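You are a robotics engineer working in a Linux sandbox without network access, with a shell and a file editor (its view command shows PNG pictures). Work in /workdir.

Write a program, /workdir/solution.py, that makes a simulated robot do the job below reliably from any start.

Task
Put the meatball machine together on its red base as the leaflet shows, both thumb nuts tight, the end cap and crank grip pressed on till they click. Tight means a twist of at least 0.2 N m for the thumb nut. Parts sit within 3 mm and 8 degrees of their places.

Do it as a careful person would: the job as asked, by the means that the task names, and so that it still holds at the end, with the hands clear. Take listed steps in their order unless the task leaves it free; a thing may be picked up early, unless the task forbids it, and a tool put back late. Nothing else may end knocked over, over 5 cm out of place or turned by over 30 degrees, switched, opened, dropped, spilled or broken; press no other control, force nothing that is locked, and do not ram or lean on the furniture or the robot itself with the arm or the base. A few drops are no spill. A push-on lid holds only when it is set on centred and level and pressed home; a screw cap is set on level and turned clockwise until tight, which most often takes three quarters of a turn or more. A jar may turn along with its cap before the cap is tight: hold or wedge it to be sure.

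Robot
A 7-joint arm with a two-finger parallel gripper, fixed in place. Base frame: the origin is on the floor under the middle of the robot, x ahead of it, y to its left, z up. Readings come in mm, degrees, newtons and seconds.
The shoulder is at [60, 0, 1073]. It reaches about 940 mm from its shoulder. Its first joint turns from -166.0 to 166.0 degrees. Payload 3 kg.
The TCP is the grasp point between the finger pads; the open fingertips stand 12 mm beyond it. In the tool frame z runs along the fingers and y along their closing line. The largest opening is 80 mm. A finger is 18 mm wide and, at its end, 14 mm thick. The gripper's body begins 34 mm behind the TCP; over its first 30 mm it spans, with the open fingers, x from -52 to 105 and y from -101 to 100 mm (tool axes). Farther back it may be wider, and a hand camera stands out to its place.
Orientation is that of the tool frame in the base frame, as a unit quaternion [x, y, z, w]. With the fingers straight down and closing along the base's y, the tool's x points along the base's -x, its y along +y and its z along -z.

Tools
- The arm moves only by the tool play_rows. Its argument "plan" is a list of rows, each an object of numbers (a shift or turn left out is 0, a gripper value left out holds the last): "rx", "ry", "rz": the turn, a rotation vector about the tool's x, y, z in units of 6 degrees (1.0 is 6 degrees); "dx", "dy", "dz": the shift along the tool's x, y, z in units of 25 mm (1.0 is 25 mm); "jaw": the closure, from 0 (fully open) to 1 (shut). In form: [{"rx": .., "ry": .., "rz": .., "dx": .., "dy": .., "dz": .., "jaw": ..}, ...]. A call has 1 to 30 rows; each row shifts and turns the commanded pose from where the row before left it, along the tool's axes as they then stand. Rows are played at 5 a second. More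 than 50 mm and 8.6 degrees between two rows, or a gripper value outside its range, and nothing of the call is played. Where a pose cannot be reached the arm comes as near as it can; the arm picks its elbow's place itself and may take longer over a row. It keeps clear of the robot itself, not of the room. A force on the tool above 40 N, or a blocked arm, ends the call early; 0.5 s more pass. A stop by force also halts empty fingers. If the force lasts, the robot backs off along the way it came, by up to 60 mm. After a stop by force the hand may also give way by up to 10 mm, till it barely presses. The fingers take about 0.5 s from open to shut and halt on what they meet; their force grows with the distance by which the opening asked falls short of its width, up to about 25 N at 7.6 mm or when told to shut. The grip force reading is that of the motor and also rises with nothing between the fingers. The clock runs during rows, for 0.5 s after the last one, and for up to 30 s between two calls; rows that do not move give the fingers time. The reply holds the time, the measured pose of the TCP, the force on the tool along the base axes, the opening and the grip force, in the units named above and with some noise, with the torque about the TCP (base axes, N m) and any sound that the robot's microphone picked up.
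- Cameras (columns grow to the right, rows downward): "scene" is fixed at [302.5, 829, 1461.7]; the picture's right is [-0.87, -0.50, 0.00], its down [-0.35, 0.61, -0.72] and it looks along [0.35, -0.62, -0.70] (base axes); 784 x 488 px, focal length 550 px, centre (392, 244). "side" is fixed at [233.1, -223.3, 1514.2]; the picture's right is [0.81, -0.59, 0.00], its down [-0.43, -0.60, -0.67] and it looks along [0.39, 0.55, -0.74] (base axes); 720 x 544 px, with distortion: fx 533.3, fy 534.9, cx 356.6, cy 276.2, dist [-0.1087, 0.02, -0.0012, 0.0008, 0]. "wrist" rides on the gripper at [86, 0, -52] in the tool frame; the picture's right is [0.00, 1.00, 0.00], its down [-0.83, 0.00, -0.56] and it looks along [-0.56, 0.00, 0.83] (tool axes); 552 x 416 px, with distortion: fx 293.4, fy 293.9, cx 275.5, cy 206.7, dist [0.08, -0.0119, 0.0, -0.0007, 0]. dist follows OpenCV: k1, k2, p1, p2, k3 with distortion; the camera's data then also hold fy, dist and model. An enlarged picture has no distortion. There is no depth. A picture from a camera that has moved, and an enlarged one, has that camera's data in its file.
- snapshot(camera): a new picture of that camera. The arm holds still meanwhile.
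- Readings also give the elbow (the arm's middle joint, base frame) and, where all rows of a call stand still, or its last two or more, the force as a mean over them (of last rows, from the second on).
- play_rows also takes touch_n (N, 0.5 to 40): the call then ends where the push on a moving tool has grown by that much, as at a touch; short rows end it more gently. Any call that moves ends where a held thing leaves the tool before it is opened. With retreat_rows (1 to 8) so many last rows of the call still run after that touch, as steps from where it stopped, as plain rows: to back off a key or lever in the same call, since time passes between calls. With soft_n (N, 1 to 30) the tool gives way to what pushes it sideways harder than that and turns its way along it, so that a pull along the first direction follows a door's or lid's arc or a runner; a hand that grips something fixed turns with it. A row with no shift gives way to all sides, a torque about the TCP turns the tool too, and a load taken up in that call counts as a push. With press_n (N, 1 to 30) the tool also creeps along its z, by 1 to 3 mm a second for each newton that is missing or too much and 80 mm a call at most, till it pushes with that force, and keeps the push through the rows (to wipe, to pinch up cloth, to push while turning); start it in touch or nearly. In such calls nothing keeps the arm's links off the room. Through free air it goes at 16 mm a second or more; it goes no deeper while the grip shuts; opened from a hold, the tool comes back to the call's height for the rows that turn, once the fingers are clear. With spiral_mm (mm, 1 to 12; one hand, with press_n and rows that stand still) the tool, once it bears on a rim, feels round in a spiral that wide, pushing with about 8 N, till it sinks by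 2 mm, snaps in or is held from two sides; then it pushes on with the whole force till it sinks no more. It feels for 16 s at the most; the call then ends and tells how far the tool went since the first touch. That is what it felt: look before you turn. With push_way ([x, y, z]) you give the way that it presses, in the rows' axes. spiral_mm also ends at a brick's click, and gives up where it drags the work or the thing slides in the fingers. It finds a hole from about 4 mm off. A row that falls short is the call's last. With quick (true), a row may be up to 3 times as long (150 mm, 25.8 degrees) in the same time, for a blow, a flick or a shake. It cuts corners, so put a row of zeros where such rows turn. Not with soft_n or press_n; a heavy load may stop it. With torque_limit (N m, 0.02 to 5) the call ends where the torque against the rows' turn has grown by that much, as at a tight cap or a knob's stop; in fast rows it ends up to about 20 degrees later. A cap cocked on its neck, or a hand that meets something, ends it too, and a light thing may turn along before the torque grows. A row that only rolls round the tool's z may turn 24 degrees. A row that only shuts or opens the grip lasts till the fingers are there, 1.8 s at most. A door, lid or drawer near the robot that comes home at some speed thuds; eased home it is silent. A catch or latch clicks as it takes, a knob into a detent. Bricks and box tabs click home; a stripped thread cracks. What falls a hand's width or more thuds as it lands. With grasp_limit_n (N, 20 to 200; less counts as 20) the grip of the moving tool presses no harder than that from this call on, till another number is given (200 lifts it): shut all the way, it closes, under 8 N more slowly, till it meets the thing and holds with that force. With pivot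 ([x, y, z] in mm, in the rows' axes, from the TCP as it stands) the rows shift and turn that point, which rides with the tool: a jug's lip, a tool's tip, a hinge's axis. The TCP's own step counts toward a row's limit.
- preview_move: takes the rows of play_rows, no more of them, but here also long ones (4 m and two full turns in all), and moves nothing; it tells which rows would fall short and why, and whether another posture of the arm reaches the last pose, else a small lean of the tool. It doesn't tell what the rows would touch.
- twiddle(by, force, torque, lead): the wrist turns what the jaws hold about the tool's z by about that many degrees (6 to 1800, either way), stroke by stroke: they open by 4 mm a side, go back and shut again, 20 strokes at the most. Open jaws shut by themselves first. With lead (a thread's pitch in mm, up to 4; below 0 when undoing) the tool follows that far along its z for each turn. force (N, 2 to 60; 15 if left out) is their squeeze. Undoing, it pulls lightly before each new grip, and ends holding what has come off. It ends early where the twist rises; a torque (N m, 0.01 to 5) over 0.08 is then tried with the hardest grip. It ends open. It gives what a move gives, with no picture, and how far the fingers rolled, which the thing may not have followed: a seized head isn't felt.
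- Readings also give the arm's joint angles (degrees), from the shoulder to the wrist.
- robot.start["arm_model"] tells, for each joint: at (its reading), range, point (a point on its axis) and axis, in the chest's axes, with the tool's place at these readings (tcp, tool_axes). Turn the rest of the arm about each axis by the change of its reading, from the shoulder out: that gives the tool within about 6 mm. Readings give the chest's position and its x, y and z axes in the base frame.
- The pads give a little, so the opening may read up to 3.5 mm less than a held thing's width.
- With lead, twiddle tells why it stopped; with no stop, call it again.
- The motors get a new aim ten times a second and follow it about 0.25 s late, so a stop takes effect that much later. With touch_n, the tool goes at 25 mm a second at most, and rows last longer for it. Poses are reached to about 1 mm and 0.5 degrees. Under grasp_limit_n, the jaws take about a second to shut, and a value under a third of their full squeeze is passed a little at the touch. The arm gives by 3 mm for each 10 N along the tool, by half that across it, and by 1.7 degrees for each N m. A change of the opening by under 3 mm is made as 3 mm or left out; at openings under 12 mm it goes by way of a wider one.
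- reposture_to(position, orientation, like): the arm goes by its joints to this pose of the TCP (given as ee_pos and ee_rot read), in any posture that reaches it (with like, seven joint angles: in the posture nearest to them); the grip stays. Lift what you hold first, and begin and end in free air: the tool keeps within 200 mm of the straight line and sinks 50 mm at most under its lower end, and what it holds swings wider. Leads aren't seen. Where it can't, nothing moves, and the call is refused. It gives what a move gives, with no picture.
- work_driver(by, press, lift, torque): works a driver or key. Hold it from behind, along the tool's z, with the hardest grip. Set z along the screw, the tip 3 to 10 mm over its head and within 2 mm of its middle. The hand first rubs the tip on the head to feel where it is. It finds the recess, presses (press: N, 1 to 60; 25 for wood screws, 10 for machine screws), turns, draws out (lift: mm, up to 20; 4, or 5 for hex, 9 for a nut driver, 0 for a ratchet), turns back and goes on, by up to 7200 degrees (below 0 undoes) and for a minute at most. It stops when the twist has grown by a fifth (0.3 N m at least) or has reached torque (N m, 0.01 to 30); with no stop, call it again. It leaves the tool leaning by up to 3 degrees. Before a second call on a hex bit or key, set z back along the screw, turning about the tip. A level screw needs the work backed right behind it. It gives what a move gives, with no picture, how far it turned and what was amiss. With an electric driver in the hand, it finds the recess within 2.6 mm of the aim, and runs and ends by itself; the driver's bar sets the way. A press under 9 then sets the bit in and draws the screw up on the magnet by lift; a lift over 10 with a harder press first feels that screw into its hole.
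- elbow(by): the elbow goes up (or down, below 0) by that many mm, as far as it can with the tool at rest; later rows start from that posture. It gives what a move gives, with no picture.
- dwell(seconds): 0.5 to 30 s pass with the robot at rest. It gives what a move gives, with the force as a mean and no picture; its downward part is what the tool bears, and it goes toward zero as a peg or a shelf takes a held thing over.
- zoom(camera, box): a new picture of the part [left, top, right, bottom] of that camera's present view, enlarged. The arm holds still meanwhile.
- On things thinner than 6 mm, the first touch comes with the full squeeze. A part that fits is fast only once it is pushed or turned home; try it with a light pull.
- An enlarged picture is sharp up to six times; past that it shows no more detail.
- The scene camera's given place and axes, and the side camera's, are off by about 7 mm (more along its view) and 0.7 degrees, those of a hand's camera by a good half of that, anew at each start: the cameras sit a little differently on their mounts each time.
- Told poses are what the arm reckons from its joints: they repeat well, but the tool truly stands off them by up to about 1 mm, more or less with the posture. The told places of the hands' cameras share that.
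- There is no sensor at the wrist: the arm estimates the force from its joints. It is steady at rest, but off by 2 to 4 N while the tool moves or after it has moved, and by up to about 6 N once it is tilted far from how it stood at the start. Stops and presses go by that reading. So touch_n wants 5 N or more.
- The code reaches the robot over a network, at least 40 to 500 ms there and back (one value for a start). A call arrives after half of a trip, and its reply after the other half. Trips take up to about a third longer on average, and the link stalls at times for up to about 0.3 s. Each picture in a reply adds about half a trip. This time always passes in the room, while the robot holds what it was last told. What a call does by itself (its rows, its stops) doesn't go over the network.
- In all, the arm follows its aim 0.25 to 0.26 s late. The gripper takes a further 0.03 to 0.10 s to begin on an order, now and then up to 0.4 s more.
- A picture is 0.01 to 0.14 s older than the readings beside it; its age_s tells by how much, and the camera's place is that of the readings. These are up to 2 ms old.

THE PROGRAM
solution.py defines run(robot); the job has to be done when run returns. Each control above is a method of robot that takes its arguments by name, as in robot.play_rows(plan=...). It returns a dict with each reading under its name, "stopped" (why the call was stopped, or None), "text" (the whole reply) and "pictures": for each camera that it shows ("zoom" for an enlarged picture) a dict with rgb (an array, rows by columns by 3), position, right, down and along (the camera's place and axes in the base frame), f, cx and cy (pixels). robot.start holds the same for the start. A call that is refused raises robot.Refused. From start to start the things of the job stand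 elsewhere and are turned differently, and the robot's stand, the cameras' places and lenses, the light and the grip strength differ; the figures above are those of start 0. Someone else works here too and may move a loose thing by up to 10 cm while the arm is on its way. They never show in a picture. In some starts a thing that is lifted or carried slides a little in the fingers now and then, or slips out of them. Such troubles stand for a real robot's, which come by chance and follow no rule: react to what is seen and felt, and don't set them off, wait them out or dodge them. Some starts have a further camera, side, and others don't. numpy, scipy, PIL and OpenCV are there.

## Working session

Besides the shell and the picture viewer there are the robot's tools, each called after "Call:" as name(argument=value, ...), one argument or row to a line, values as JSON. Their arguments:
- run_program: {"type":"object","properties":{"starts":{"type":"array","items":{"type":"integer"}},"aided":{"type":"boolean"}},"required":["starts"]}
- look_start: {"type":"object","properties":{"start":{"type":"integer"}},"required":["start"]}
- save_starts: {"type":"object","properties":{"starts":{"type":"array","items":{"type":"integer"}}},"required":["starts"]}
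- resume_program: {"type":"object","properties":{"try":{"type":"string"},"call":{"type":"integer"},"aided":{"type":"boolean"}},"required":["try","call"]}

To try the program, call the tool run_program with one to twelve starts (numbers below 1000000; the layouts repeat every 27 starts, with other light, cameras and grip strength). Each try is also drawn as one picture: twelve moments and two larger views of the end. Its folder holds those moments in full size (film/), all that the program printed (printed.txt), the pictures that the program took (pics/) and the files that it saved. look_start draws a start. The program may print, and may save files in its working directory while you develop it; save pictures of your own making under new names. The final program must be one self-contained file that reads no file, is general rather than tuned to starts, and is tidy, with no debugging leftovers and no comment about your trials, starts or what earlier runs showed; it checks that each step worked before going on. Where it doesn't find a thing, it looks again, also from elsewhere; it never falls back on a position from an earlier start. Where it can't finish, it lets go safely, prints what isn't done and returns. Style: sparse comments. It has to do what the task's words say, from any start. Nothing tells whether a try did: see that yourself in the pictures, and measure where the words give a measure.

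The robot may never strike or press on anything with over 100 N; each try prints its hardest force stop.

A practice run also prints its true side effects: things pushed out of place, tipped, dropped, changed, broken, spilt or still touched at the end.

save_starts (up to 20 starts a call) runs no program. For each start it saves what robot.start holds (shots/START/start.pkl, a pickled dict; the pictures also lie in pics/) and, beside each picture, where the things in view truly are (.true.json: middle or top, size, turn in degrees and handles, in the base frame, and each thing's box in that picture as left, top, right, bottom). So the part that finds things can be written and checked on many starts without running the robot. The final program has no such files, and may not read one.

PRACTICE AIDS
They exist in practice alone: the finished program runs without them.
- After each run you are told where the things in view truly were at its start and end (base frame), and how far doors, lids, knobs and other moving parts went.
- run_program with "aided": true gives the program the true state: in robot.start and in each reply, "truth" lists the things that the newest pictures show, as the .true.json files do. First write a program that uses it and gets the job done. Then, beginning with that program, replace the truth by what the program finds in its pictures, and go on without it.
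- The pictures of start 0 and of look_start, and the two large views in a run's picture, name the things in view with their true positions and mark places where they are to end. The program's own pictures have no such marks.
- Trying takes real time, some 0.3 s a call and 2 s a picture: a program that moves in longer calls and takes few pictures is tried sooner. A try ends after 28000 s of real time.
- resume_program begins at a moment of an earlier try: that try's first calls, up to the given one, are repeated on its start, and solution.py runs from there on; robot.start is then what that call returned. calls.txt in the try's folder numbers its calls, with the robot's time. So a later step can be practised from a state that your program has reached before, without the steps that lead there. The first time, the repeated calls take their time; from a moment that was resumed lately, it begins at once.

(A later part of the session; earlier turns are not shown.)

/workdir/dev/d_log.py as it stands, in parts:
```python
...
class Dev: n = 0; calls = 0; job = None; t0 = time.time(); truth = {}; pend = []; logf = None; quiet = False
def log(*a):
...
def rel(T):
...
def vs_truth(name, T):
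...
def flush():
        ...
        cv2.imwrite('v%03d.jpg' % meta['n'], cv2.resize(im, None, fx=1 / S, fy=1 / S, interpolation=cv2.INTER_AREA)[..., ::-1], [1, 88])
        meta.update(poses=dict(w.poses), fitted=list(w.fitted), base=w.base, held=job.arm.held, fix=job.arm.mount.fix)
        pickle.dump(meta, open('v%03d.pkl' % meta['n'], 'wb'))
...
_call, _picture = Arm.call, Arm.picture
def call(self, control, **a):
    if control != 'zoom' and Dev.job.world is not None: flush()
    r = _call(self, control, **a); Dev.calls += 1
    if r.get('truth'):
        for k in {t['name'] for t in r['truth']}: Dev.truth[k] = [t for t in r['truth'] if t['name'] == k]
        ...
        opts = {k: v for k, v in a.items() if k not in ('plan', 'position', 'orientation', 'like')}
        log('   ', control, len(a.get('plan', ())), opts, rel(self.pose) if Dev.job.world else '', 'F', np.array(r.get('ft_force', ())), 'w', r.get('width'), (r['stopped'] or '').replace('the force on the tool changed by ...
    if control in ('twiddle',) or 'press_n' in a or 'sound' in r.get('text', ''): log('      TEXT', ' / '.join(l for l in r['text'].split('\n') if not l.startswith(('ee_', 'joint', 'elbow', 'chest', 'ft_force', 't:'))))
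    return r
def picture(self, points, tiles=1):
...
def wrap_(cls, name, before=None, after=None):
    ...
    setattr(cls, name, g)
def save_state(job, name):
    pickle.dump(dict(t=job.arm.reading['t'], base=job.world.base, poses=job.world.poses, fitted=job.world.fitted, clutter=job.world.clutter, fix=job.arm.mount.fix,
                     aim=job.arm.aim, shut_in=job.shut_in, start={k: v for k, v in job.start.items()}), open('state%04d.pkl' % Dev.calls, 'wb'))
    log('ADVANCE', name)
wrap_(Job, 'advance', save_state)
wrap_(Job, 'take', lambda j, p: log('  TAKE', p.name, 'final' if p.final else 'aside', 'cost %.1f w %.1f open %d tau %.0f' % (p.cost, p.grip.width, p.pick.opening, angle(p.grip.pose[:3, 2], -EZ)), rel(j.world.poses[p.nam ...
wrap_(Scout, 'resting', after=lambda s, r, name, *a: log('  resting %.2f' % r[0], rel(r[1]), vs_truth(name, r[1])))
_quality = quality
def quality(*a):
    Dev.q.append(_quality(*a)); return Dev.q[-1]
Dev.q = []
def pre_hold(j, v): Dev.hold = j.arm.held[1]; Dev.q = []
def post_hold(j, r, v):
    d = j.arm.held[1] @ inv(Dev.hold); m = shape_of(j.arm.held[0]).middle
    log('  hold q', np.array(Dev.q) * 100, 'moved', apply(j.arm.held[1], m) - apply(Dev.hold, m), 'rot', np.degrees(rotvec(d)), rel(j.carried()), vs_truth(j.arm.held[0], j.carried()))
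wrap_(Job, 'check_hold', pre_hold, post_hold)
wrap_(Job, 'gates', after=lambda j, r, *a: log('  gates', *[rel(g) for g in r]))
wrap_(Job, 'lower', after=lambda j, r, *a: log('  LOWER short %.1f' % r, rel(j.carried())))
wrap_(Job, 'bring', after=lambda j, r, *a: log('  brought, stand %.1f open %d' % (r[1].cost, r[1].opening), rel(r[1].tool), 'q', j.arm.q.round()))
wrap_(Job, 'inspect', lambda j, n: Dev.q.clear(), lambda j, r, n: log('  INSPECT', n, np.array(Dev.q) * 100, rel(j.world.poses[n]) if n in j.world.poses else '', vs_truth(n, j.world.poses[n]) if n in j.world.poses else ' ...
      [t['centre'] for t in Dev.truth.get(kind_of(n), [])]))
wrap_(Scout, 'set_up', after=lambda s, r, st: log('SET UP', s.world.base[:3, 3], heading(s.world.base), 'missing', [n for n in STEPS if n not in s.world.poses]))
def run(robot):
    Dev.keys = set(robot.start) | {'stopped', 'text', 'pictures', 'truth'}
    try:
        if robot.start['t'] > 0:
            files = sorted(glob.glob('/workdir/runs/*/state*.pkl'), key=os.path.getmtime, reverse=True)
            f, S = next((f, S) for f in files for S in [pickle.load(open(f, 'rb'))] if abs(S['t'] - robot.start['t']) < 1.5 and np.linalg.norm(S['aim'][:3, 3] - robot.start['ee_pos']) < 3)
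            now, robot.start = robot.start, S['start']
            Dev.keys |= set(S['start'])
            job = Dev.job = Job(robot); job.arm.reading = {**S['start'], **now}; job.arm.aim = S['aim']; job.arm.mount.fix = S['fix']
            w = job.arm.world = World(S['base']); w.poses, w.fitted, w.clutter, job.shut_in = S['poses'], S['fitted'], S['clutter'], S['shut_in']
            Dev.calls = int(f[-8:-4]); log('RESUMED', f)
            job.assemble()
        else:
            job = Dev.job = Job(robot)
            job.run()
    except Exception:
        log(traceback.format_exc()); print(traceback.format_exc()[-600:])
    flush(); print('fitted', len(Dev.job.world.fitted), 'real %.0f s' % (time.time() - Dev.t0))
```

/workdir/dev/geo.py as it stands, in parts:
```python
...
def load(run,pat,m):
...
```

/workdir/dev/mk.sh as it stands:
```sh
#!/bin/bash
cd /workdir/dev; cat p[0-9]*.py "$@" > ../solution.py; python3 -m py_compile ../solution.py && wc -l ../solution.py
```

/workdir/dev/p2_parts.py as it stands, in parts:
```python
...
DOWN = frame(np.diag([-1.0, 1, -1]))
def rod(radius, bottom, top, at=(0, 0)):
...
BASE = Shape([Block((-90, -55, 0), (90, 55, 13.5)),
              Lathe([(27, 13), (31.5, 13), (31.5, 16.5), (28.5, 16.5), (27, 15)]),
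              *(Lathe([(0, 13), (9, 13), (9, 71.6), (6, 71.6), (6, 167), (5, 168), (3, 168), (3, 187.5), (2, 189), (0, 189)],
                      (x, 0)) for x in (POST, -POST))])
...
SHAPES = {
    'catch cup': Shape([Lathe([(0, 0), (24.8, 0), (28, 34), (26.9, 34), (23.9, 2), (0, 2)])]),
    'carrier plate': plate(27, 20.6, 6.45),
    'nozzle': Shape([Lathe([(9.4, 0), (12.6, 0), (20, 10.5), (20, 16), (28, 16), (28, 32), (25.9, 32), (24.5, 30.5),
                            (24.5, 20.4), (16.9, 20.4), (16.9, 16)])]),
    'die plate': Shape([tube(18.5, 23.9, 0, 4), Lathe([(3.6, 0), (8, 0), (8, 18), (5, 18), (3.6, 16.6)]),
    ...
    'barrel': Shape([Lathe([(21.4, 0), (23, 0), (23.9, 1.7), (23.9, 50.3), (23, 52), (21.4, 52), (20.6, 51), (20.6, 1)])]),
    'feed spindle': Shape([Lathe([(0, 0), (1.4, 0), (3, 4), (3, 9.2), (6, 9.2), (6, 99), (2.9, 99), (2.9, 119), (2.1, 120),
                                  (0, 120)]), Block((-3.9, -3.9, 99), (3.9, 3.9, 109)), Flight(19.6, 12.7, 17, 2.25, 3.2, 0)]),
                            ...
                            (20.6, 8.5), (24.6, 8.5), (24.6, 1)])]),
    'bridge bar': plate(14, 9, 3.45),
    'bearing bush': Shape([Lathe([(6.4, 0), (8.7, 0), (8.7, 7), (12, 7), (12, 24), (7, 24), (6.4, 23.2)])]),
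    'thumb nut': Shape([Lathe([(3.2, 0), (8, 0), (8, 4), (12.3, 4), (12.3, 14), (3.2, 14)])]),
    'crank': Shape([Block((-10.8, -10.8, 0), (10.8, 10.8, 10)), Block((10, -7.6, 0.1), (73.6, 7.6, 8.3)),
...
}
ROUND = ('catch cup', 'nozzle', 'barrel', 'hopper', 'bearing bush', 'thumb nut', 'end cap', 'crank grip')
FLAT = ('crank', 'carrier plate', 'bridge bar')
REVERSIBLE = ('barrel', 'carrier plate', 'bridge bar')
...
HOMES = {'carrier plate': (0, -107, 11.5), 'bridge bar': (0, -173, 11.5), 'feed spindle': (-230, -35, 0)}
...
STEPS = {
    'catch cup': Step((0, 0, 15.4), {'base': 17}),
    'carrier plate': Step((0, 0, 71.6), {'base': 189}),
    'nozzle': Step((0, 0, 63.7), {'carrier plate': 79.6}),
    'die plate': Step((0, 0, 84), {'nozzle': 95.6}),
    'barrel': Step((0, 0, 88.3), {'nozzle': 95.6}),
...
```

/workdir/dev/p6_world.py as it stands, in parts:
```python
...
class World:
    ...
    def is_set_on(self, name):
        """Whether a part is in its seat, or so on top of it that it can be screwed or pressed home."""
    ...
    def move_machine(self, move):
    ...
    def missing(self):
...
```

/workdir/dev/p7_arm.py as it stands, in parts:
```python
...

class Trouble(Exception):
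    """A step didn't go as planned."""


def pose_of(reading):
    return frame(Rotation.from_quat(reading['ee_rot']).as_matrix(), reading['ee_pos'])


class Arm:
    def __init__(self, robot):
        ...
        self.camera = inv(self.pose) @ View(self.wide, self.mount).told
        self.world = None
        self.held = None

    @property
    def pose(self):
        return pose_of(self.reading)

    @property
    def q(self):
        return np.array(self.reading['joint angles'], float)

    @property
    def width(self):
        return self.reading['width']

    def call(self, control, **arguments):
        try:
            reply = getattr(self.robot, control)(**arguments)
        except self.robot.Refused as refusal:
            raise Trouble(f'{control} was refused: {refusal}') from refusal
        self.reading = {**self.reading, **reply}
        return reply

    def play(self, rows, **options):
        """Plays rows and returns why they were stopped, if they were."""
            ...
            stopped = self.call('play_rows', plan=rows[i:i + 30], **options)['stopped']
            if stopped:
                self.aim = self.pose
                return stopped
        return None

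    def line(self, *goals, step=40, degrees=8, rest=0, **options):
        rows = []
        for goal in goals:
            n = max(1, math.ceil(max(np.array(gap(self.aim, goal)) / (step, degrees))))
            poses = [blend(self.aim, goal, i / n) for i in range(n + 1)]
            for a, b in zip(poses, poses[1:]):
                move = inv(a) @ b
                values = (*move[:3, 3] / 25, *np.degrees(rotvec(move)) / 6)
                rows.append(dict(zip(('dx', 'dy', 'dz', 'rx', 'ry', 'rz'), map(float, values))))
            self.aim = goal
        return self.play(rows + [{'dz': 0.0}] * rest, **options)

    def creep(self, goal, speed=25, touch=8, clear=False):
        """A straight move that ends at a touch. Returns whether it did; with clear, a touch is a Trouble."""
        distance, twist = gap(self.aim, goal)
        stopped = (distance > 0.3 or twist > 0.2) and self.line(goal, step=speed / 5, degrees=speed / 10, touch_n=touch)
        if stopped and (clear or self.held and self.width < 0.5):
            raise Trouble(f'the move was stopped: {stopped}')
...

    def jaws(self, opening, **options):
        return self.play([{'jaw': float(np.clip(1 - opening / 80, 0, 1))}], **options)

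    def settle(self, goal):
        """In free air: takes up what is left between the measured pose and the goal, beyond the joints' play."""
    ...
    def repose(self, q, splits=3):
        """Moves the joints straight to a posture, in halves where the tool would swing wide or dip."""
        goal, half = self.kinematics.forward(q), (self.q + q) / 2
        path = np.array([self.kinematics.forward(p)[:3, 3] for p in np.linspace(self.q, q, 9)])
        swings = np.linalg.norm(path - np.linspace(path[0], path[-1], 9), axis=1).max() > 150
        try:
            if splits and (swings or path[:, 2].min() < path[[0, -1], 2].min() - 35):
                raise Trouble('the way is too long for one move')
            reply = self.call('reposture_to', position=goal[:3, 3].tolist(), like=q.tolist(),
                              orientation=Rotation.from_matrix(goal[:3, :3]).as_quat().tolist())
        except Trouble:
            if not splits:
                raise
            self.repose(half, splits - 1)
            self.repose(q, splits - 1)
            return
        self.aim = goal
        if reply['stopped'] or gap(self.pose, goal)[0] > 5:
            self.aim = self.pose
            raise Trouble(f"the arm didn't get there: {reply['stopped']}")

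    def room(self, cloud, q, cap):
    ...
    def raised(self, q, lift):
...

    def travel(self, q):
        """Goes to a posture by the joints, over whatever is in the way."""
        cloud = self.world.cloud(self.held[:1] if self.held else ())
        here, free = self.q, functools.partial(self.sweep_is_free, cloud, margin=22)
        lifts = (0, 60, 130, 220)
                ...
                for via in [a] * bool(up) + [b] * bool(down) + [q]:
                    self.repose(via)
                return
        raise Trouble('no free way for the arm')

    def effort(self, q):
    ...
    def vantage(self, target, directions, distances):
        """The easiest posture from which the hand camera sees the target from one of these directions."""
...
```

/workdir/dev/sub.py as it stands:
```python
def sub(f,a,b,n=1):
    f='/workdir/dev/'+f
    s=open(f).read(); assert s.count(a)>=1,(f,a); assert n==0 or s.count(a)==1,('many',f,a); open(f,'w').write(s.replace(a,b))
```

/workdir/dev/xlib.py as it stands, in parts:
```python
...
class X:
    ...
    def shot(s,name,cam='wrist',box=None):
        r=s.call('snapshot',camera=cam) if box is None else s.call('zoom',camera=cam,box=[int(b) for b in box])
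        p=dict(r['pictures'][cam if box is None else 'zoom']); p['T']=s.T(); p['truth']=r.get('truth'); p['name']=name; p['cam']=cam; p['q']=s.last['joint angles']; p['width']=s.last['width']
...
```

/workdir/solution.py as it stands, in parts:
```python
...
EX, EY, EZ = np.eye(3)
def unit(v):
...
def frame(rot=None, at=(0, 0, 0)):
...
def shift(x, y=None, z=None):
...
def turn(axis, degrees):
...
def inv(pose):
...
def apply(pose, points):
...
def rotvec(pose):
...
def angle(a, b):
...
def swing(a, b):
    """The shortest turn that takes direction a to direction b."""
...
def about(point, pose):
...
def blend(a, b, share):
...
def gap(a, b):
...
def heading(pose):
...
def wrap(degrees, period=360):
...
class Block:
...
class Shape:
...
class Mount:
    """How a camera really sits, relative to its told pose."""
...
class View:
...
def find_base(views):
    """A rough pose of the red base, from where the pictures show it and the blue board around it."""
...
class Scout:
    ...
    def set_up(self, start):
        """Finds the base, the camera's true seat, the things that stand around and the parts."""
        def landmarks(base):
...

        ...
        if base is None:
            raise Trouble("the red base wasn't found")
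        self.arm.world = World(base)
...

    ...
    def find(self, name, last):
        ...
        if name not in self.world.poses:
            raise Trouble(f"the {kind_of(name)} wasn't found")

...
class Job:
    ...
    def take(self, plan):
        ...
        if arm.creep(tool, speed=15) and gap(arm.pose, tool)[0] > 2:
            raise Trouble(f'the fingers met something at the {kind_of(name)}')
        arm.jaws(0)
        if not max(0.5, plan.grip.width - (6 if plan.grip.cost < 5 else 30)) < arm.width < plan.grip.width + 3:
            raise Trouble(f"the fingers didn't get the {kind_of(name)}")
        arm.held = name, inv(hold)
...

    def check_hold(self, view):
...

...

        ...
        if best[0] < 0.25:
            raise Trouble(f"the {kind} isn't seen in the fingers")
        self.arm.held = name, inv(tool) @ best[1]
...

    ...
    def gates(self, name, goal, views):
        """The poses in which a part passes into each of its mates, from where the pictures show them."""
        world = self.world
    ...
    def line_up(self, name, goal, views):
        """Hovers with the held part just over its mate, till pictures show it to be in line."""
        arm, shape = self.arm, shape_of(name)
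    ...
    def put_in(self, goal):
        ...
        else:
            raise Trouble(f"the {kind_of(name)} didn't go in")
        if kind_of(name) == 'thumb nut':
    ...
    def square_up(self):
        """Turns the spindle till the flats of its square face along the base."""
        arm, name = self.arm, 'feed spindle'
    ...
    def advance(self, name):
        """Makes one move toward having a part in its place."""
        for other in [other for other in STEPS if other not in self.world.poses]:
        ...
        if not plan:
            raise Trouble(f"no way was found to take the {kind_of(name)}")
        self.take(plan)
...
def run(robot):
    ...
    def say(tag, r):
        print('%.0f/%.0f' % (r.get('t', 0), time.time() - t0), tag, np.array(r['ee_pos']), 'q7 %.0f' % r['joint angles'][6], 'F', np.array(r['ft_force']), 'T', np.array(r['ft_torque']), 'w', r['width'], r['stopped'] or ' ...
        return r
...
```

```bash
cd /workdir/dev && python3 - <<'EOF'
from sub import sub
sub('p7_arm.py','''class Trouble(Exception):''','''EMPTY = 0.4


class Trouble(Exception):''')
sub('p7_arm.py','''        self.world = None
        self.held = None
''','''        self.world = None
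        self.held = None  # a part's name, and its pose in the tool's frame
        self.exit = self.pose[:3, 3], EZ  # the last point in free air, and the direction that leads back to it
        self.heard = ''
''')
sub('p7_arm.py','''    def call(self, control, **arguments):
        try:
            reply = getattr(self.robot, control)(**arguments)
        except self.robot.Refused as refusal:
            raise Trouble(f'{control} was refused: {refusal}') from refusal
        self.reading = {**self.reading, **reply}
        return reply
''','''    @property
    def carried(self):
        return self.pose @ self.held[1]

    def call(self, control, **arguments):
        try:
            reply = getattr(self.robot, control)(**arguments)
        except self.robot.Refused as refusal:
            raise Trouble(f'{control} was refused: {refusal}') from refusal
        self.reading = {**self.reading, **reply}
        self.heard += str(reply.get('heard') or '')
        if reply['stopped'] or 'press_n' in arguments:
            self.aim = self.pose
        if self.held and self.width < EMPTY:
            name, pose = self.held[0], self.carried
            self.held = None
            self.world.lose(name, pose[:3, 3])
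            raise Trouble(f'the {kind_of(name)} slipped out of the fingers')
        return reply
''')
sub('p7_arm.py','''            if stopped:
                self.aim = self.pose
                return stopped
        return None

    def line(self, *goals, step=40, degrees=8, rest=0, **options):
        rows = []
        for goal in goals:
            n = max(1, math.ceil(max(np.array(gap(self.aim, goal)) / (step, degrees))))
            poses = [blend(self.aim, goal, i / n) for i in range(n + 1)]
            for a, b in zip(poses, poses[1:]):
                move = inv(a) @ b
                values = (*move[:3, 3] / 25, *np.degrees(rotvec(move)) / 6)
                rows.append(dict(zip(('dx', 'dy', 'dz', 'rx', 'ry', 'rz'), map(float, values))))
            self.aim = goal
        return self.play(rows + [{'dz': 0.0}] * rest, **options)
''','''            if stopped:
                return stopped
        return None

    def line(self, *goals, step=40, degrees=8, **options):
        rows = []
        for goal in goals:
            n = max(1, math.ceil(max(np.array(gap(self.aim, goal)) / (step, degrees))))
            poses = [blend(self.aim, goal, i / n) for i in range(n + 1)]
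            for a, b in zip(poses, poses[1:]):
                move = inv(a) @ b
                values = (*move[:3, 3] / 25, *np.degrees(rotvec(move)) / 6)
                rows.append(dict(zip(('dx', 'dy', 'dz', 'rx', 'ry', 'rz'), map(float, values))))
            self.aim = goal
        return self.play(rows, **options)

    def roll(self, degrees, step=24, **options):
        """Turns the tool about its own axis, clockwise as seen from behind."""
        count = max(1, math.ceil(abs(degrees) / step))
        self.aim = self.aim @ turn(EZ, degrees)
        return self.play([{'rz': float(degrees) / count / 6}] * count, **options)
''')
sub('p7_arm.py',"if stopped and (clear or self.held and self.width < 0.5):","if stopped and clear:")
sub('p7_arm.py','''    def jaws(self, opening, **options):
        return self.play([{'jaw': float(np.clip(1 - opening / 80, 0, 1))}], **options)
''','''    def back_out(self, touch=15):
        point, way = self.exit
        self.creep(shift(way * max(0, way @ (point - self.pose[:3, 3]))) @ self.pose, touch=touch, clear=True)

    def jaws(self, opening):
        self.play([{'jaw': float(np.clip(1 - opening / 80, 0, 1))}])
''')
sub('p7_arm.py','''        goal, half = self.kinematics.forward(q), (self.q + q) / 2
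        path = np.array([self.kinematics.forward(p)[:3, 3] for p in np.linspace(self.q, q, 9)])
        swings = np.linalg.norm(path - np.linspace(path[0], path[-1], 9), axis=1).max() > 150
        try:
            if splits and (swings or path[:, 2].min() < path[[0, -1], 2].min() - 35):
                raise Trouble('the way is too long for one move')
            reply = self.call('reposture_to', position=goal[:3, 3].tolist(), like=q.tolist(),
                              orientation=Rotation.from_matrix(goal[:3, :3]).as_quat().tolist())
        except Trouble:
            if not splits:
                raise
            self.repose(half, splits - 1)
            self.repose(q, splits - 1)
            return
        self.aim = goal
        if reply['stopped'] or gap(self.pose, goal)[0] > 5:
            self.aim = self.pose
            raise Trouble(f"the arm didn't get there: {reply['stopped']}")
''','''        goal, half, reply = self.kinematics.forward(q), (self.q + q) / 2, None
        path = np.array([self.kinematics.forward(p)[:3, 3] for p in np.linspace(self.q, q, 9)])
        swings = np.linalg.norm(path - np.linspace(path[0], path[-1], 9), axis=1).max() > 150
        if not splits or not swings and path[:, 2].min() > path[[0, -1], 2].min() - 35:
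            with contextlib.suppress(Refusal if splits else ()):
                reply = self.call('reposture_to', position=goal[:3, 3].tolist(), like=q.tolist(),
                                  orientation=Rotation.from_matrix(goal[:3, :3]).as_quat().tolist())
        if reply is None:
            self.repose(half, splits - 1)
            self.repose(q, splits - 1)
        elif reply['stopped'] or gap(self.pose, goal)[0] > 5:
            self.aim = self.pose
            raise Trouble(f"the arm didn't get there: {reply['stopped']}")
        self.aim = goal
''')
sub('p7_arm.py','''def pose_of(reading):''','''class Refusal(Trouble):
    """The robot wouldn't take an order."""


def pose_of(reading):''')
sub('p7_arm.py',"raise Trouble(f'{control} was refused: {refusal}') from refusal","raise Refusal(f'{control} was refused: {refusal}') from refusal")
sub('p7_arm.py','''    def travel(self, q):
        """Goes to a posture by the joints, over whatever is in the way."""
        cloud = self.world.cloud(self.held[:1] if self.held else ())
''','''    def travel(self, q, way_back=EZ):
        """Goes to a posture by the joints, over whatever is in the way."""
        cloud, self.exit = self.world.cloud(), (np.zeros(3), EZ)
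''')
sub('p7_arm.py','''                    self.repose(via)
                return
''','''                    self.repose(via)
                self.exit = self.aim[:3, 3], way_back
                return
''')
EOF
cat > p8_job.py <<'EOF'
# ---------------------------------------------------------------- looking around

SEEN = 0.35  # the least quality with which a part counts as seen


def box_points(shape, pose, margin=0):
    return apply(pose, list(itertools.product(*zip(shape.lo - margin, shape.hi + margin))))


class Scout:
    WIDE = (((-250, -270, 430), (-270, -50, 0)), ((-300, 20, 450), (-250, -30, 0)), ((0, 20, 470), (0, -30, 0)),
            ((300, 20, 450), (250, -30, 0)), ((250, -270, 430), (270, -50, 0)), ((0, -290, 430), (0, -40, 0)))
    CLOSE = ((-190, -100, 270), (0, -290, 220), (190, -100, 270), (0, -60, 350))
    AREA = np.array(list(itertools.product(range(-460, 461, 20), range(-280, 241, 20), [0])))
    ROUNDS = np.array(list(itertools.product((-260, 0, 260), (-150, 80), [0])) + [(-500, -50, 0), (500, -50, 0)])

    def __init__(self, arm):
        self.arm = arm

    @property
    def world(self):
        return self.arm.world

    def pictures(self, stations, points):
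        """Pictures of some points from stations, each an eye and a target; all are in the board's frame."""
        board, views = self.world.board, []
        for eye, target in stations:
            way = board[:3, :3] @ np.subtract(eye, target)
            distance = np.linalg.norm(way)
            inward = unit((self.arm.kinematics.shoulder - apply(board, eye)) * (1, 1, 0))
            for lean in (0, 0.15, 0.3, 0.5):
                q = self.arm.vantage(apply(board, target), [unit(way) + lean * inward], (distance, 0.88 * distance))
                if q is not None:
                    with contextlib.suppress(Trouble):
                        self.arm.travel(q)
                        views.append(self.arm.picture(apply(board, points), 2))
                    break
        if len(views) < 2:
            raise Trouble("the arm couldn't look around")
        return views

    def first_sight(self, pictures):
        """A rough pose of the base; if the first pictures don't show it, the arm pans from high up."""
        arm, views = self.arm, [View(p, Mount()) for p in pictures.values()]
        high = arm.raised(arm.q, 130)
        pans = [] if high is None else [high + (pan, 0, 0, 0, 0, 0, 0) for pan in (-60, -30, 30, 0)]
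        while (base := find_base(views)) is None:
            if not pans:
                raise Trouble("the red base wasn't found")
            arm.repose(pans.pop())
            views += [View(arm.call('snapshot', camera=camera)['pictures'][camera], Mount()) for camera in ('wrist', 'scene')]
        return base

    def set_up(self, pictures):
        """Finds the base, the camera's true seat, the things that stand around and the parts."""
        def landmarks(base):
            return [(BASE, base)] + [(SHAPES[kind], base @ shift(HOMES[kind])) for kind in ('carrier plate', 'bridge bar')]

        world = self.arm.world = World(self.first_sight(pictures))
        wide = self.pictures(self.WIDE, self.AREA)
        base = find_base(wide)
        base = world.base if base is None else base
        world.base = world.board = fit(landmarks(base), wide, (0.3, 0.3, 2, 6, 6, 1), play=2, fine=1) @ base
        world.clutter = np.r_[cloth_points(world.board, wide), leaflet_points(world.board, wide)]
        points = list(itertools.product((-100, 100), (-200, 65), (0, 20))) + [(x, 0, 195) for x in (-70, 70)]
        close = self.pictures([(eye, (0, -70, 20)) for eye in self.CLOSE], points)
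        world.base = world.board = calibrate(landmarks(world.base), wide + close, self.arm.mount)[0]
        if support(world.machine(), close)[0] < 0.3:
            raise Trouble("the red base wasn't recognised from near by")
        world.clutter = np.r_[cloth_points(world.board, wide), leaflet_points(world.board, wide)]
        seek(world, STEPS, wide, cells_over(world.board, (-450, -270), (450, 210)))
        world.doubts += [apply(world.board, HOMES[name]) for name in world.missing() if name in HOMES]
        self.search(STEPS)

    def sight_machine(self, views):
        """Takes up the machine's place from pictures. Returns False if they show that it isn't about there."""
        machine = self.world.machine()
        others = [(shape_of(name), self.world.poses[name]) for name in self.world.loose()]

        def fitted(spread):
            move = fit(machine, views, spread, others, play=0.2)
            return *support([(shape, move @ pose) for shape, pose in machine], views, others), move

        share, length, move = fitted((0.01, 0.01, 0.3, 1.5, 1.5, 0.5))
        if length < 300:
            return True
        if share < 0.45 and (wider := fitted((0.01, 0.01, 4, 10, 10, 0.5)))[0] > share + 0.08:
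            share, _, move = wider
        if share > 0.28:
            self.world.move_machine(move)
        return share > 0.28

    def confirm_machine(self, views):
        if not self.sight_machine(views):
            self.world.doubts.append(self.world.base[:3, 3])
            raise Trouble('the machine has moved')

    def find_machine(self):
        views = self.pictures(self.WIDE, self.AREA)
        base = find_base(views)
        if base is not None:
            off = inv(self.world.base) @ base
            self.world.move_machine(self.world.base @ shift(*off[:2, 3], 0) @ turn(EZ, wrap(heading(off), 180)) @ inv(self.world.base))
        self.confirm_machine(views)

    def look_near(self, point):
        """Checks the things around a point, and looks there for the parts that are missing."""
        world = self.world
        x, y, _ = apply(inv(world.board), point)
        stations = [((x + dx, y + dy, 380), (x, y, 0)) for dx, dy in ((-160, -40), (0, -190), (160, -40), (0, 30))]
        views = self.pictures(stations, list(itertools.product((x - 160, x + 160), (y - 160, y + 160), [0])))
        cells = cells_over(world.board, (x - 150, y - 150), (x + 150, y + 150))
        if np.linalg.norm((point - world.base[:3, 3])[:2]) < 220:
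            if not self.sight_machine(views):
                self.find_machine()
            ledges = {round(STEPS[name].seat[2] + shape_of(name).hi[2]) for name in world.fitted}
            cells += [cell for z in {17, *ledges} for cell in cells_over(world.base, (-90, -60), (90, 60), (z - 8, z - 4, z))]
        for name in world.loose():
            kind, others = kind_of(name), world.things((name,))
            if support([(SHAPES[kind], world.poses[name])], views, others)[1] > 8 * SHAPES[kind].reach:
                worth, world.poses[name] = polish(kind, world.poses[name], views, others, (4, 4, 4, 1.5, 1.5, 1))
                if worth < SEEN:
                    del world.poses[name]
        if world.missing():
            seek(world, world.missing(), views, cells)

    def search(self, names):
        """Looks at the places that are in doubt, then all over the table till these parts are found."""
        while self.world.doubts:
            self.look_near(self.world.doubts.pop())
        for point in sorted(apply(self.world.board, self.ROUNDS), key=lambda p: np.linalg.norm(p - self.arm.pose[:3, 3])):
            if set(names) & set(self.world.missing()):
                with contextlib.suppress(Trouble):
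                    self.look_near(point)

    def resting(self, name, views, spread):
        """Fits a part where it lies; one that stands flat is taken to be level. Returns whether the last picture shows it."""
        kind, others, last = kind_of(name), self.world.things((name,)), self.world.poses[name]
        worth, pose = polish(kind, last, views, others, spread)
        if angle(pose[:3, 2], EZ) < 5 and kind != 'feed spindle':
            level = about(apply(pose, SHAPES[kind].middle), swing(pose[:3, 2], EZ)) @ pose
            merit, level = polish(kind, level, views, others, (0.02, 0.02, 2, 1, 1, 1))
            pose = level if merit > worth - 0.025 else pose
        self.world.poses[name] = pose
        if quality(kind, pose, views[-1:], others) < SEEN:
            self.world.lose(name, last[:3, 3])
        return name in self.world.poses

    def inspect(self, name):
        """Measures where a part on the machine is. Returns how far it stands above its seat."""
        world, kind, left = self.world, kind_of(name), self.world.poses[name]
        views = [self.arm.picture(box_points(SHAPES[kind], world.seat(name), 35))]
        self.confirm_machine(views)
        seat, others = world.seat(name), world.things((name,))
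        level = frame(swing(left[:3, 2], EZ)[:3, :3] @ left[:3, :3], seat[:3, 3])
        tried = [polish(kind, shift(z * EZ) @ level, views, others, (1.5, 1.5, 3, 0.7, 0.7, 0.7)) for z in {0, STEPS[name].proud}]
        worth, pose = polish(kind, left, views, others, (5, 5, 5, 3, 3, 3))
        worth, world.poses[name] = max(tried + [(worth - 0.07, pose)], key=lambda t: t[0])
        if worth < 0.3:
            world.lose(name, seat[:3, 3])
            raise Trouble(f"the {kind} isn't seen in its place")
        return world.poses[name][2, 3] - seat[2, 3]


# ---------------------------------------------------------------- the job

class Job:
    ATTEMPTS = 14
    ROLL = (-195, 105)  # the stretch of the last joint that a stroke on a nut may use

    def __init__(self, robot):
        self.pictures = robot.start['pictures']
        self.arm = Arm(robot)
        self.scout = Scout(self.arm)
        self.shut_in = {}

    @property
    def world(self):
        return self.arm.world

    @property
    def planner(self):
        return Planner(self.world, self.arm.kinematics)

    def take(self, plan):
        """Takes a part up. Returns False if a close look shows it elsewhere than the plan has it."""
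        arm, world, name = self.arm, self.world, plan.name
        planned = world.poses[name]
        hold = inv(planned) @ plan.pick.tool
        arm.jaws(plan.pick.opening)
        arm.travel(plan.pick.posture, -plan.pick.tool[:3, 2])
        views = []
        for back, spread in ((APPROACH, (5, 5, 5, 3, 3, 2)), (28, (3, 3, 3, 1, 1, 1))):
            arm.creep(world.poses[name] @ hold @ shift(0, 0, -back), clear=True)
            views.append(arm.picture(box_points(shape_of(name), world.poses[name], 8)))
            if not self.scout.resting(name, views, spread) or np.any(np.greater(gap(world.poses[name] @ hold, plan.pick.tool), (5, 10))):
                arm.back_out()
                return False
        tool = world.poses[name] @ hold
        arm.creep(tool @ shift(0, 0, -24), clear=True)
        arm.settle(tool @ shift(0, 0, -24))
        try:
            self.grasp(plan, tool)
        except Trouble:
            world.mishaps.append(tool)
            world.doubts += [planned[:3, 3]] * (name in world.poses)
            raise
        self.check_hold(10)
        return True

    def grasp(self, plan, tool):
        arm, name = self.arm, plan.name
        if arm.creep(tool, speed=15) and gap(arm.pose, tool)[0] > 2:
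            raise Trouble(f'the fingers met something at the {kind_of(name)}')
        arm.jaws(0)
        if not max(EMPTY, plan.grip.width - (6 if plan.grip.cost < 5 else 30)) < arm.width < plan.grip.width + 3:
            raise Trouble(f"the fingers didn't get the {kind_of(name)}")
        pose, start = self.world.poses.pop(name), arm.pose
        arm.held = name, inv(tool) @ pose
        if arm.creep(shift(plan.lift) @ start, touch=15):
            arm.creep(start, speed=15)
            arm.held, self.world.poses[name] = None, pose
            raise Trouble(f"the {kind_of(name)} doesn't come free")
        arm.exit = arm.pose[:3, 3], EZ

    def check_hold(self, margin, also=()):
        """Measures how the part sits in the fingers, as it may have slid or swung. Returns the picture."""
        (name, hold), tool = self.arm.held, self.arm.pose
        kind, others = kind_of(name), self.world.things()
        view = self.arm.picture(np.array([*box_points(SHAPES[kind], tool @ hold, margin), *also]))
        axes = tool @ shift(0, 0, 3)

        def fitted(start, spread):
            pose = fit([(SHAPES[kind], start)], [view], spread, others, axes, play=0.1) @ start
            return quality(kind, pose, [view], others), pose

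        best = fitted(tool @ hold, (1, 3, 1, 1, 0.4, 1))
        for swung in (0, 12, -12, 25, -25, 45, -45, 70, -70):
            if best[0] < 0.45 or not swung:
                other = fitted(axes @ turn(EY, swung) @ inv(axes) @ tool @ hold, (3, 8, 3, 5, 1, 5))
                best = other if other[0] > best[0] + 0.04 else best
        if best[0] < 0.25:
            raise Trouble(f"the {kind} isn't seen in the fingers")
        self.arm.held = name, inv(tool) @ best[1]
        view.blockers.append((SHAPES[kind], best[1]))
        return view

    def stand_for(self, goal, final):
        """Where the hand has to be to set the part down as it is held, and the way up from there."""
        name, hold = self.arm.held
        turns = likenesses(kind_of(name))
        site, grip = self.planner.target(name, goal, final), Grip(0, inv(hold), self.arm.width + 1.5)
        return site.stand(grip, turns[:1]) or site.stand(grip, turns)

    def bring(self, goal, final):
        """Carries the held part to above a goal. Returns how it will sit there, and the opening that lets it go."""
        stand = self.stand_for(goal, final)
        if not stand:
            raise Trouble(f"the {kind_of(self.arm.held[0])} can't be set down as it is held")
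        goal = stand.tool @ self.arm.held[1]
        self.arm.travel(stand.posture)
        return goal, stand.opening

    def let_go(self, opening):
        arm = self.arm
        self.world.poses[arm.held[0]], arm.held = arm.carried, None
        arm.jaws(opening)
        arm.back_out(8)

    def lay_down(self, goal):
        arm, name = self.arm, self.arm.held[0]
        goal, opening = self.bring(goal, False)
        with contextlib.suppress(Trouble):
            self.check_hold(10)
        tool = goal @ inv(arm.held[1])
        if np.any(np.greater(gap(tool, shift(-60 * EZ) @ arm.pose), (15, 12))):
            raise Trouble(f'the {kind_of(name)} has swung in the fingers')
        if not arm.creep(shift(8 * EZ) @ tool):
            arm.creep(shift(-2 * EZ) @ tool, speed=10)
        self.let_go(opening)
        self.scout.resting(name, [arm.picture(box_points(shape_of(name), self.world.poses[name], 25))], (5, 5, 8, 4, 4, 1))

    def gates(self, name, goal, views):
        """The poses in which a part passes into each of its mates, from where the pictures show them."""
        world, gates = self.world, []
        before = world.base
        self.scout.confirm_machine(views)
        for mate, height in STEPS[name].gates.items():
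            point = np.array([*STEPS[name].seat[:2], height])
            if mate == 'base':
                point = apply(world.base, point)
            else:
                pose, others = world.poses[mate], world.things((mate,))
                spread = (0.5, 0.5, 4 if mate == 'crank' else 0.3, 0.8, 0.8, 0.2)
                pose = world.poses[mate] = fit([(shape_of(mate), pose)], views, spread, others, pose, play=0.1) @ pose
                point = apply(pose, point - STEPS[mate].seat)
            gates.append(frame((world.base @ inv(before) @ goal)[:3, :3], point))
        return gates

    def line_up(self, name, goal):
        """Hovers with the held part just over its mate, till pictures show it to be in line."""
        arm, shape = self.arm, shape_of(name)
        views = [self.check_hold(6, box_points(shape, goal, 30))]
        for _ in range(4):
            gates = self.gates(name, goal, views[-2:])
            goal, hover = gates[0], shift(7 * EZ) @ gates[0] @ inv(arm.held[1])
            distance, twist = gap(arm.pose, hover)
            if distance < 1.4 and twist < 1 and len(views) > 1:
                break
            if twist > 15:
                raise Trouble(f'the {kind_of(name)} has swung in the fingers')
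            if distance > 12:
                arm.creep(frame(hover[:3, :3], (*hover[:2, 3], max(arm.pose[2, 3], hover[2, 3]))), clear=True)
            arm.creep(hover, clear=True)
            arm.settle(hover)
            views.append(self.check_hold(6, box_points(shape, shift(-25 * EZ) @ gates[0], 15)))
        return gates

    def lower(self, name, gates):
        """Lowers the held part through its gates. Returns the pose in which it should come to rest."""
        arm, step = self.arm, STEPS[name]
        heights = list(step.gates.values())
        seat = shift((step.seat[2] + step.proud - heights[-1]) * EZ) @ gates[-1]
        path = [(shift(-4 * EZ) @ gates[0], 10)]
        if len(gates) > 1:
            path += [(shift((heights[1] - heights[0] + 3) * EZ) @ gates[0], 15), (shift(EZ) @ gates[1], 8)]
        if path[-1][0][2, 3] > seat[2, 3] + 12:
            path.append((shift(6 * EZ) @ seat, 20))
        path = [(pose, speed) for pose, speed in path if pose[2, 3] > seat[2, 3]] + [(shift(-2.5 * EZ) @ seat, 10)]
        for pose, speed in path:
            if arm.creep(pose @ inv(arm.held[1]), speed=speed):
                break
        return seat

    def ease_in(self, name):
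        """Presses the held part down lightly, and twists it about its axis."""
        arm = self.arm
        down = (-arm.pose[2, :3]).tolist()
        if kind_of(name) == 'thumb nut':
            arm.roll(min(0, self.ROLL[1] - 110 - arm.q[6]))
            arm.roll(96, press_n=5)
        else:
            twist = 0 if kind_of(name) in REVERSIBLE[1:] else 6
            goals = [about(arm.carried[:3, 3], turn(EZ, k * twist)) @ arm.aim for k in (0, 1, -1, 1, -1, 0)]
            arm.line(*goals, degrees=3, press_n=8, push_way=down)

    def put_in(self, goal):
        arm, name = self.arm, self.arm.held[0]
        goal, opening = self.bring(goal, True)
        arm.heard = ''
        for _ in range(2):
            gates = self.line_up(name, goal)
            seat = self.lower(name, gates)
            if arm.carried[2, 3] > seat[2, 3] + 1.2:
                self.ease_in(name)
            if arm.carried[2, 3] < seat[2, 3] + 2:
                self.let_go(opening)
                self.scout.inspect(name)
                return
            goal = frame(arm.carried[:3, :3] if kind_of(name) in ROUND else goal[:3, :3], goal[:3, 3])
            goal = about(goal[:3, 3], swing(goal[:3, 2], EZ)) @ goal
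            arm.creep(shift((gates[0][2, 3] + 12 - arm.carried[2, 3]) * EZ) @ arm.pose, touch=15, clear=True)
        raise Trouble(f"the {kind_of(name)} didn't go in")

    def come_over(self, name, height, width, opening):
        """Brings the empty hand over a part on the machine. Returns the tool's pose at a height on the part's axis."""
        arm, world = self.arm, self.world
        level = frame(world.base[:3, :3], world.poses[name][:3, 3])
        site = Site(world, arm.kinematics, name, level, 40 * EZ, False)
        stand = site.stand(Grip(0, shift(0, 0, height) @ DOWN, width), likenesses(kind_of(name)))
        if not stand:
            raise Trouble(f"the hand can't get over the {kind_of(name)}")
        arm.jaws(opening)
        arm.travel(stand.posture)
        self.scout.inspect(name)
        return frame(stand.tool[:3, :3], apply(world.poses[name], (0, 0, height)))

    def square_up(self):
        """Turns the spindle till the flats of its square face along the base."""
        arm, world, name = self.arm, self.world, 'feed spindle'
        tool = self.come_over(name, 116, 10, 24)
        for _ in range(4):
            arm.creep(shift(22 * EZ) @ tool, clear=True)
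            views, others = [arm.picture(box_points(SQUARE, world.poses[name], 6))], world.things((name,))
            starts = [world.poses[name] @ turn(EZ, yaw) for yaw in range(-45, 45, 10)]
            tried = [fit([(SQUARE, pose)], views, (0.3, 0.3, 5, 1, 1, 0.5), others, play=0.1, fine=0.15) @ pose for pose in starts]
            world.poses[name] = max(tried, key=lambda pose: support([(SQUARE, pose)], views, others, 0.3)[0])
            off = wrap(heading(inv(world.base) @ world.poses[name]), 90)
            if abs(off) < 2:
                break
            tool = frame(tool[:3, :3], apply(world.poses[name], (0, 0, 116)))
            tool = tool @ turn(EZ, wrap(heading(inv(tool) @ world.poses[name]), 90))
            arm.line(shift(22 * EZ) @ tool)
            arm.creep(tool, speed=15, clear=True)
            arm.jaws(0)
            arm.roll(off, 8)
            arm.jaws(24)
            tool = tool @ turn(EZ, off)
        arm.back_out()

    def tighten(self, name):
        """Screws a nut down in strokes, till it holds against the fingers."""
        arm, (back, front) = self.arm, self.ROLL
        tool = self.come_over(name, 15.5, 25, 34)
        arm.settle(shift(40 * EZ) @ tool)
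        arm.creep(tool, speed=15, clear=True)
        left, stops = self.world.poses[name][2, 3] - self.world.seat(name)[2, 3], 0
        for _ in range(16):
            arm.roll(back - arm.q[6])
            arm.jaws(0)
            if not 21 < arm.width < 28:
                raise Trouble("the fingers didn't get the thumb nut")
            if stops:
                twists = [arm.roll(5, 5) or arm.reading['ft_torque'][2] for _ in range(4)]
                if stops > 2 or np.mean(sorted(twists)[2:]) > 0.26:
                    break
            start = arm.q[6]
            stops = stops + 1 if arm.roll(front - start, torque_limit=0.25) else 0
            sunk = min(left, (arm.q[6] - start) / 360)
            left -= sunk
            arm.jaws(34)
            arm.line(shift(-sunk * EZ) @ arm.aim)
        else:
            raise Trouble("the thumb nut didn't get tight")
        arm.jaws(34)
        arm.back_out()

    def press_home(self, name):
        """Presses a part on with the shut fingertips, harder and harder till it clicks."""
        arm = self.arm
        tool = self.come_over(name, shape_of(name).hi[2] + 15, 0, 0)
        arm.creep(tool, clear=True)
        arm.creep(shift(-8 * EZ) @ tool, speed=10)
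        for force in (12, 20, 30):
            if 'click' not in arm.heard:
                arm.play([{'dz': 0.0}] * 10, press_n=force)
        if 'click' not in arm.heard:
            arm.line(shift(-20 * EZ) @ arm.aim, step=2)
        arm.back_out()

    def finish(self, name):
        """Makes a part fast that has been set on, and notes it as fitted."""
        if STEPS[name].proud:
            (self.tighten if kind_of(name) == 'thumb nut' else self.press_home)(name)
            if self.scout.inspect(name) > 2:
                raise Trouble(f"the {kind_of(name)} isn't home")
        self.world.fitted.append(name)

    def advance(self, name):
        """Makes one move toward having a part in its place."""
        self.scout.search([name])
        if name not in self.world.poses:
            raise Trouble(f"the {kind_of(name)} wasn't found")
        if self.world.is_set_on(name):
            self.finish(name)
            return
        planner, plan = self.planner, None
        self.shut_in.pop(name, None)
        for other in set(self.shut_in) & set(self.world.poses):
            source = planner.source(other)
            plan = planner.hardship(source) < self.shut_in[other] - 2 and planner.lay_aside(source)
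            if plan:
                del self.shut_in[other]
                break
        plan = plan or planner.next_move(name)
        if not plan:
            self.world.doubts.append(self.world.poses[name][:3, 3])
            raise Trouble(f'no way was found to take the {kind_of(name)}')
        if plan.final and name == 'crank':
            self.square_up()
        if self.take(plan):
            (self.put_in if plan.final else self.lay_down)(plan.goal)

    def recover(self):
        """Gets the hand back into free air, and empty."""
        arm = self.arm
        arm.call('dwell', seconds=0.5)
        arm.aim = arm.pose
        if not arm.held and arm.reading['grasp_force'] > 3:
            arm.jaws(arm.width + 10)
        arm.back_out(25)
        if arm.held:
            with contextlib.suppress(Trouble):
                self.check_hold(15)
        if arm.held:
            poses = itertools.islice(self.planner.resting_poses(arm.held[0], arm.carried), 40)
            goal = next((pose for pose in poses if self.stand_for(pose, False)), None)
            if goal is None:
                raise Trouble(f'there is no place to lay the {kind_of(arm.held[0])} down')
            self.lay_down(goal)

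    def assemble(self):
        for name in STEPS:
            troubled = False
            for _ in range(self.ATTEMPTS):
                if name in self.world.fitted:
                    break
                try:
                    if troubled:
                        self.recover()
                    troubled = False
                    self.advance(name)
                except Trouble as trouble:
                    print(f'{name}: {trouble}')
                    troubled = True
            if name not in self.world.fitted:
                raise Trouble(f"the {kind_of(name)} couldn't be fitted")

    def withdraw(self):
        """Lets go of whatever is held, and takes the hand up and away."""
        arm = self.arm
        with contextlib.suppress(Trouble):
            self.recover()
        with contextlib.suppress(Trouble):
            q = arm.raised(arm.q, 100)
            if q is not None and not arm.held:
                arm.travel(q)

    def run(self):
        try:
            self.scout.set_up(self.pictures)
            self.shut_in = self.planner.shut_in()
            self.assemble()
        except Trouble as trouble:
            print(f'Stopped: {trouble}.')
        self.withdraw()
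        left = [name for name in STEPS if not self.world or name not in self.world.fitted]
        print(f"Not fitted: {', '.join(left)}." if left else 'The machine is put together.')


def run(robot):
    Job(robot).run()
EOF
python3 - <<'EOF'
import sys; sys.path.insert(0,'/workdir/dev')
from sub import sub
sub('p2_parts.py',"ROUND = ('catch cup'","SQUARE = Shape([rod(2.9, 99, 119), Block((-3.9, -3.9, 99), (3.9, 3.9, 109))])\nROUND = ('catch cup'")
s=open('/workdir/dev/d_log.py').read()
i=s.index("def save_state")
s=s[:i]+'''def save_state(job, name):
    w = job.world
    pickle.dump(dict(t=job.arm.reading['t'], base=w.base, board=w.board, poses=w.poses, fitted=w.fitted, clutter=w.clutter, fix=job.arm.mount.fix, doubts=w.doubts, mishaps=w.mishaps,
                     aim=job.arm.aim, shut_in=job.shut_in, start=Dev.start), open('state%04d.pkl' % Dev.calls, 'wb'))
    log('ADVANCE', name, 'grip force', job.arm.reading['grasp_force'])
wrap_(Job, 'advance', save_state)
wrap_(Job, 'recover', lambda j: log('RECOVER'))
wrap_(Job, 'take', lambda j, p: log('  TAKE', p.name, 'final' if p.final else 'aside', 'cost %.1f w %.1f open %d tau %.0f' % (p.cost, p.grip.width, p.pick.opening, angle(p.grip.pose[:3, 2], -EZ)), rel(j.world.poses[p.name]), 'q', p.pick.posture.round()),
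      lambda j, r, p: r or log('  NOT TAKEN'))
wrap_(Job, 'grasp', after=lambda j, r, *a: log('  grasped w %.1f force %.1f' % (j.arm.width, j.arm.reading['grasp_force'])))
def where(n):
    T = Dev.job.world.poses.get(n)
    return 'LOST' if T is None else rel(T) + ' ' + vs_truth(n, T)
def qs():
    q, Dev.q = Dev.q, []
    return ' '.join('%.0f' % (100 * v) for v in q[-12:])
wrap_(Scout, 'resting', lambda *a: qs(), lambda s, r, name, *a: log('  resting', qs(), where(name)))
_quality, _support = quality, support
def quality(*a):
    Dev.q.append(_quality(*a)); return Dev.q[-1]
def support(*a):
    Dev.s.append(_support(*a)); return Dev.s[-1]
Dev.q, Dev.s = [], []
def pre_hold(j, *a): Dev.hold = j.arm.held[1]; Dev.q = []
def post_hold(j, r, *a):
    d = j.arm.held[1] @ inv(Dev.hold); m = shape_of(j.arm.held[0]).middle
    log('  hold q', qs(), 'moved', apply(j.arm.held[1], m) - apply(Dev.hold, m), 'rot', np.degrees(rotvec(d)), rel(j.arm.carried), vs_truth(j.arm.held[0], j.arm.carried))
wrap_(Job, 'check_hold', pre_hold, post_hold)
def pre_sight(s, v): Dev.s = []; Dev.b = s.world.base
wrap_(Scout, 'sight_machine', pre_sight, lambda s, r, v: log('  sight', r, ' '.join('%.2f/%.0f' % x for x in Dev.s), 'moved', (inv(Dev.b) @ s.world.base)[:3, 3], 'total', (inv(s.world.board) @ s.world.base)[:3, 3], '%.1f' % heading(inv(s.world.board) @ s.world.base)))
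wrap_(Job, 'gates', after=lambda j, r, *a: log('  gates', *[rel(g) for g in r]))
wrap_(Job, 'lower', after=lambda j, r, *a: log('  LOWER short %.1f' % (j.arm.carried[2, 3] - r[2, 3]), rel(j.arm.carried)))
wrap_(Job, 'ease_in', after=lambda j, r, *a: log('  EASED', rel(j.arm.carried)))
wrap_(Job, 'bring', after=lambda j, r, *a: log('  brought, open %d' % r[1], rel(j.arm.pose), 'q', j.arm.q.round()))
wrap_(Job, 'square_up', after=lambda j, r: log('  SQUARED', rel(j.world.poses['feed spindle'])))
wrap_(Scout, 'inspect', lambda *a: qs(), lambda s, r, n: log('  INSPECT', n, 'up %.1f' % r, 'q', qs(), where(n), [(t['centre'], t['yaw']) for t in Dev.truth.get(kind_of(n), [])]))
wrap_(Scout, 'look_near', lambda s, p: log('LOOK NEAR', apply(inv(s.world.base), p), 'missing', s.world.missing()) or setattr(Dev, 'miss', s.world.missing()),
      lambda s, r, p: log('  looked', [(n, where(n)) for n in Dev.miss], 'missing', s.world.missing()))
wrap_(Scout, 'set_up', after=lambda s, r, st: log('SET UP', s.world.base[:3, 3], heading(s.world.base), 'missing', s.world.missing()))
def resumed(scout, pictures):
    job, S = Dev.job, Dev.S
    job.arm.aim = S['aim']; job.arm.mount.fix = S['fix']
    w = job.arm.world = World(S.get('board', S['base'])); w.base, w.poses, w.fitted, w.clutter = S['base'], S['poses'], S['fitted'], S['clutter']
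    w.doubts, w.mishaps = S.get('doubts', []), S.get('mishaps', [])
    Planner.shut_in = lambda p: S['shut_in']
def run(robot):
    Dev.keys = set(robot.start) | {'stopped', 'text', 'pictures', 'truth'}
    Dev.start = dict(robot.start)
    try:
        if robot.start['t'] > 0:
            files = sorted(glob.glob('/workdir/runs/*/state*.pkl'), key=os.path.getmtime, reverse=True)
            f, S = next((f, S) for f in files for S in [pickle.load(open(f, 'rb'))] if abs(S['t'] - robot.start['t']) < 1.5 and np.linalg.norm(S['aim'][:3, 3] - robot.start['ee_pos']) < 3)
            now, robot.start, Dev.start, Dev.S = robot.start, S['start'], S['start'], S
            Dev.keys |= set(S['start'])
            job = Dev.job = Job(robot); job.arm.reading = {**S['start'], **now}
            Dev.calls = int(f[-8:-4]); log('RESUMED', f); Scout.set_up = resumed
        else:
            job = Dev.job = Job(robot)
        job.run()
    except Exception:
        log(traceback.format_exc()); print(traceback.format_exc()[-600:])
    flush(); print('fitted', len(Dev.job.world.fitted), 'robot %.0f s, real %.0f s' % (Dev.job.arm.reading['t'], time.time() - Dev.t0))
'''
s=s.replace("meta.update(poses=dict(w.poses), fitted=list(w.fitted), base=w.base,","meta.update(poses=dict(w.poses), fitted=list(w.fitted), base=w.base, board=w.board,")
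s=s.replace("    r = _call(self, control, **a); Dev.calls += 1\n","    try: r = _call(self, control, **a)\n    except Refusal as e: log('    REFUSED', e); raise\n    except Trouble: Dev.calls += 1; log('   ', control, 'DROP', self.reading['stopped'], rel(self.pose)); raise\n    Dev.calls += 1\n")
s=s.replace("""'w', r.get('width'),""","""'Tz', r.get('ft_torque', (0,) * 3)[2], 'w', r.get('width'),""")
s=s.replace("    if control in ('twiddle',) or 'press_n' in a or 'sound' in r.get('text', ''): log(","    if 'press_n' in a: log(")
open('/workdir/dev/d_log.py','w').write(s)
EOF
./mk.sh d_log.py; python3 -m pyflakes ../solution.py 2>&1 | head; grep -n "^29[0-9] \|^30[0-4] " ../runs/012_start5/calls.txt | head -20; ls ../runs/012_start5/state*
```

```text
2252 ../solution.py
python3.13: No module named pyflakes
290:290 569.7 s reposture_to
291:291 571.4 s reposture_to
292:292 571.8 s zoom
293:293 573.4 s play_rows
294:294 575.7 s play_rows
295:295 576.0 s zoom
296:296 578.8 s play_rows
297:297 580.2 s play_rows
298:298 643.2 s twiddle
299:299 713.2 s twiddle
300:300 755.8 s twiddle
301:301 756.9 s play_rows
302:302 759.9 s play_rows
303:303 760.2 s zoom
304:304 762.0 s play_rows
../runs/012_start5/state0197.pkl
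../runs/012_start5/state0220.pkl
../runs/012_start5/state0246.pkl
../runs/012_start5/state0278.pkl
../runs/012_start5/state0303.pkl
../runs/012_start5/state0327.pkl
../runs/012_start5/state0356.pkl
```

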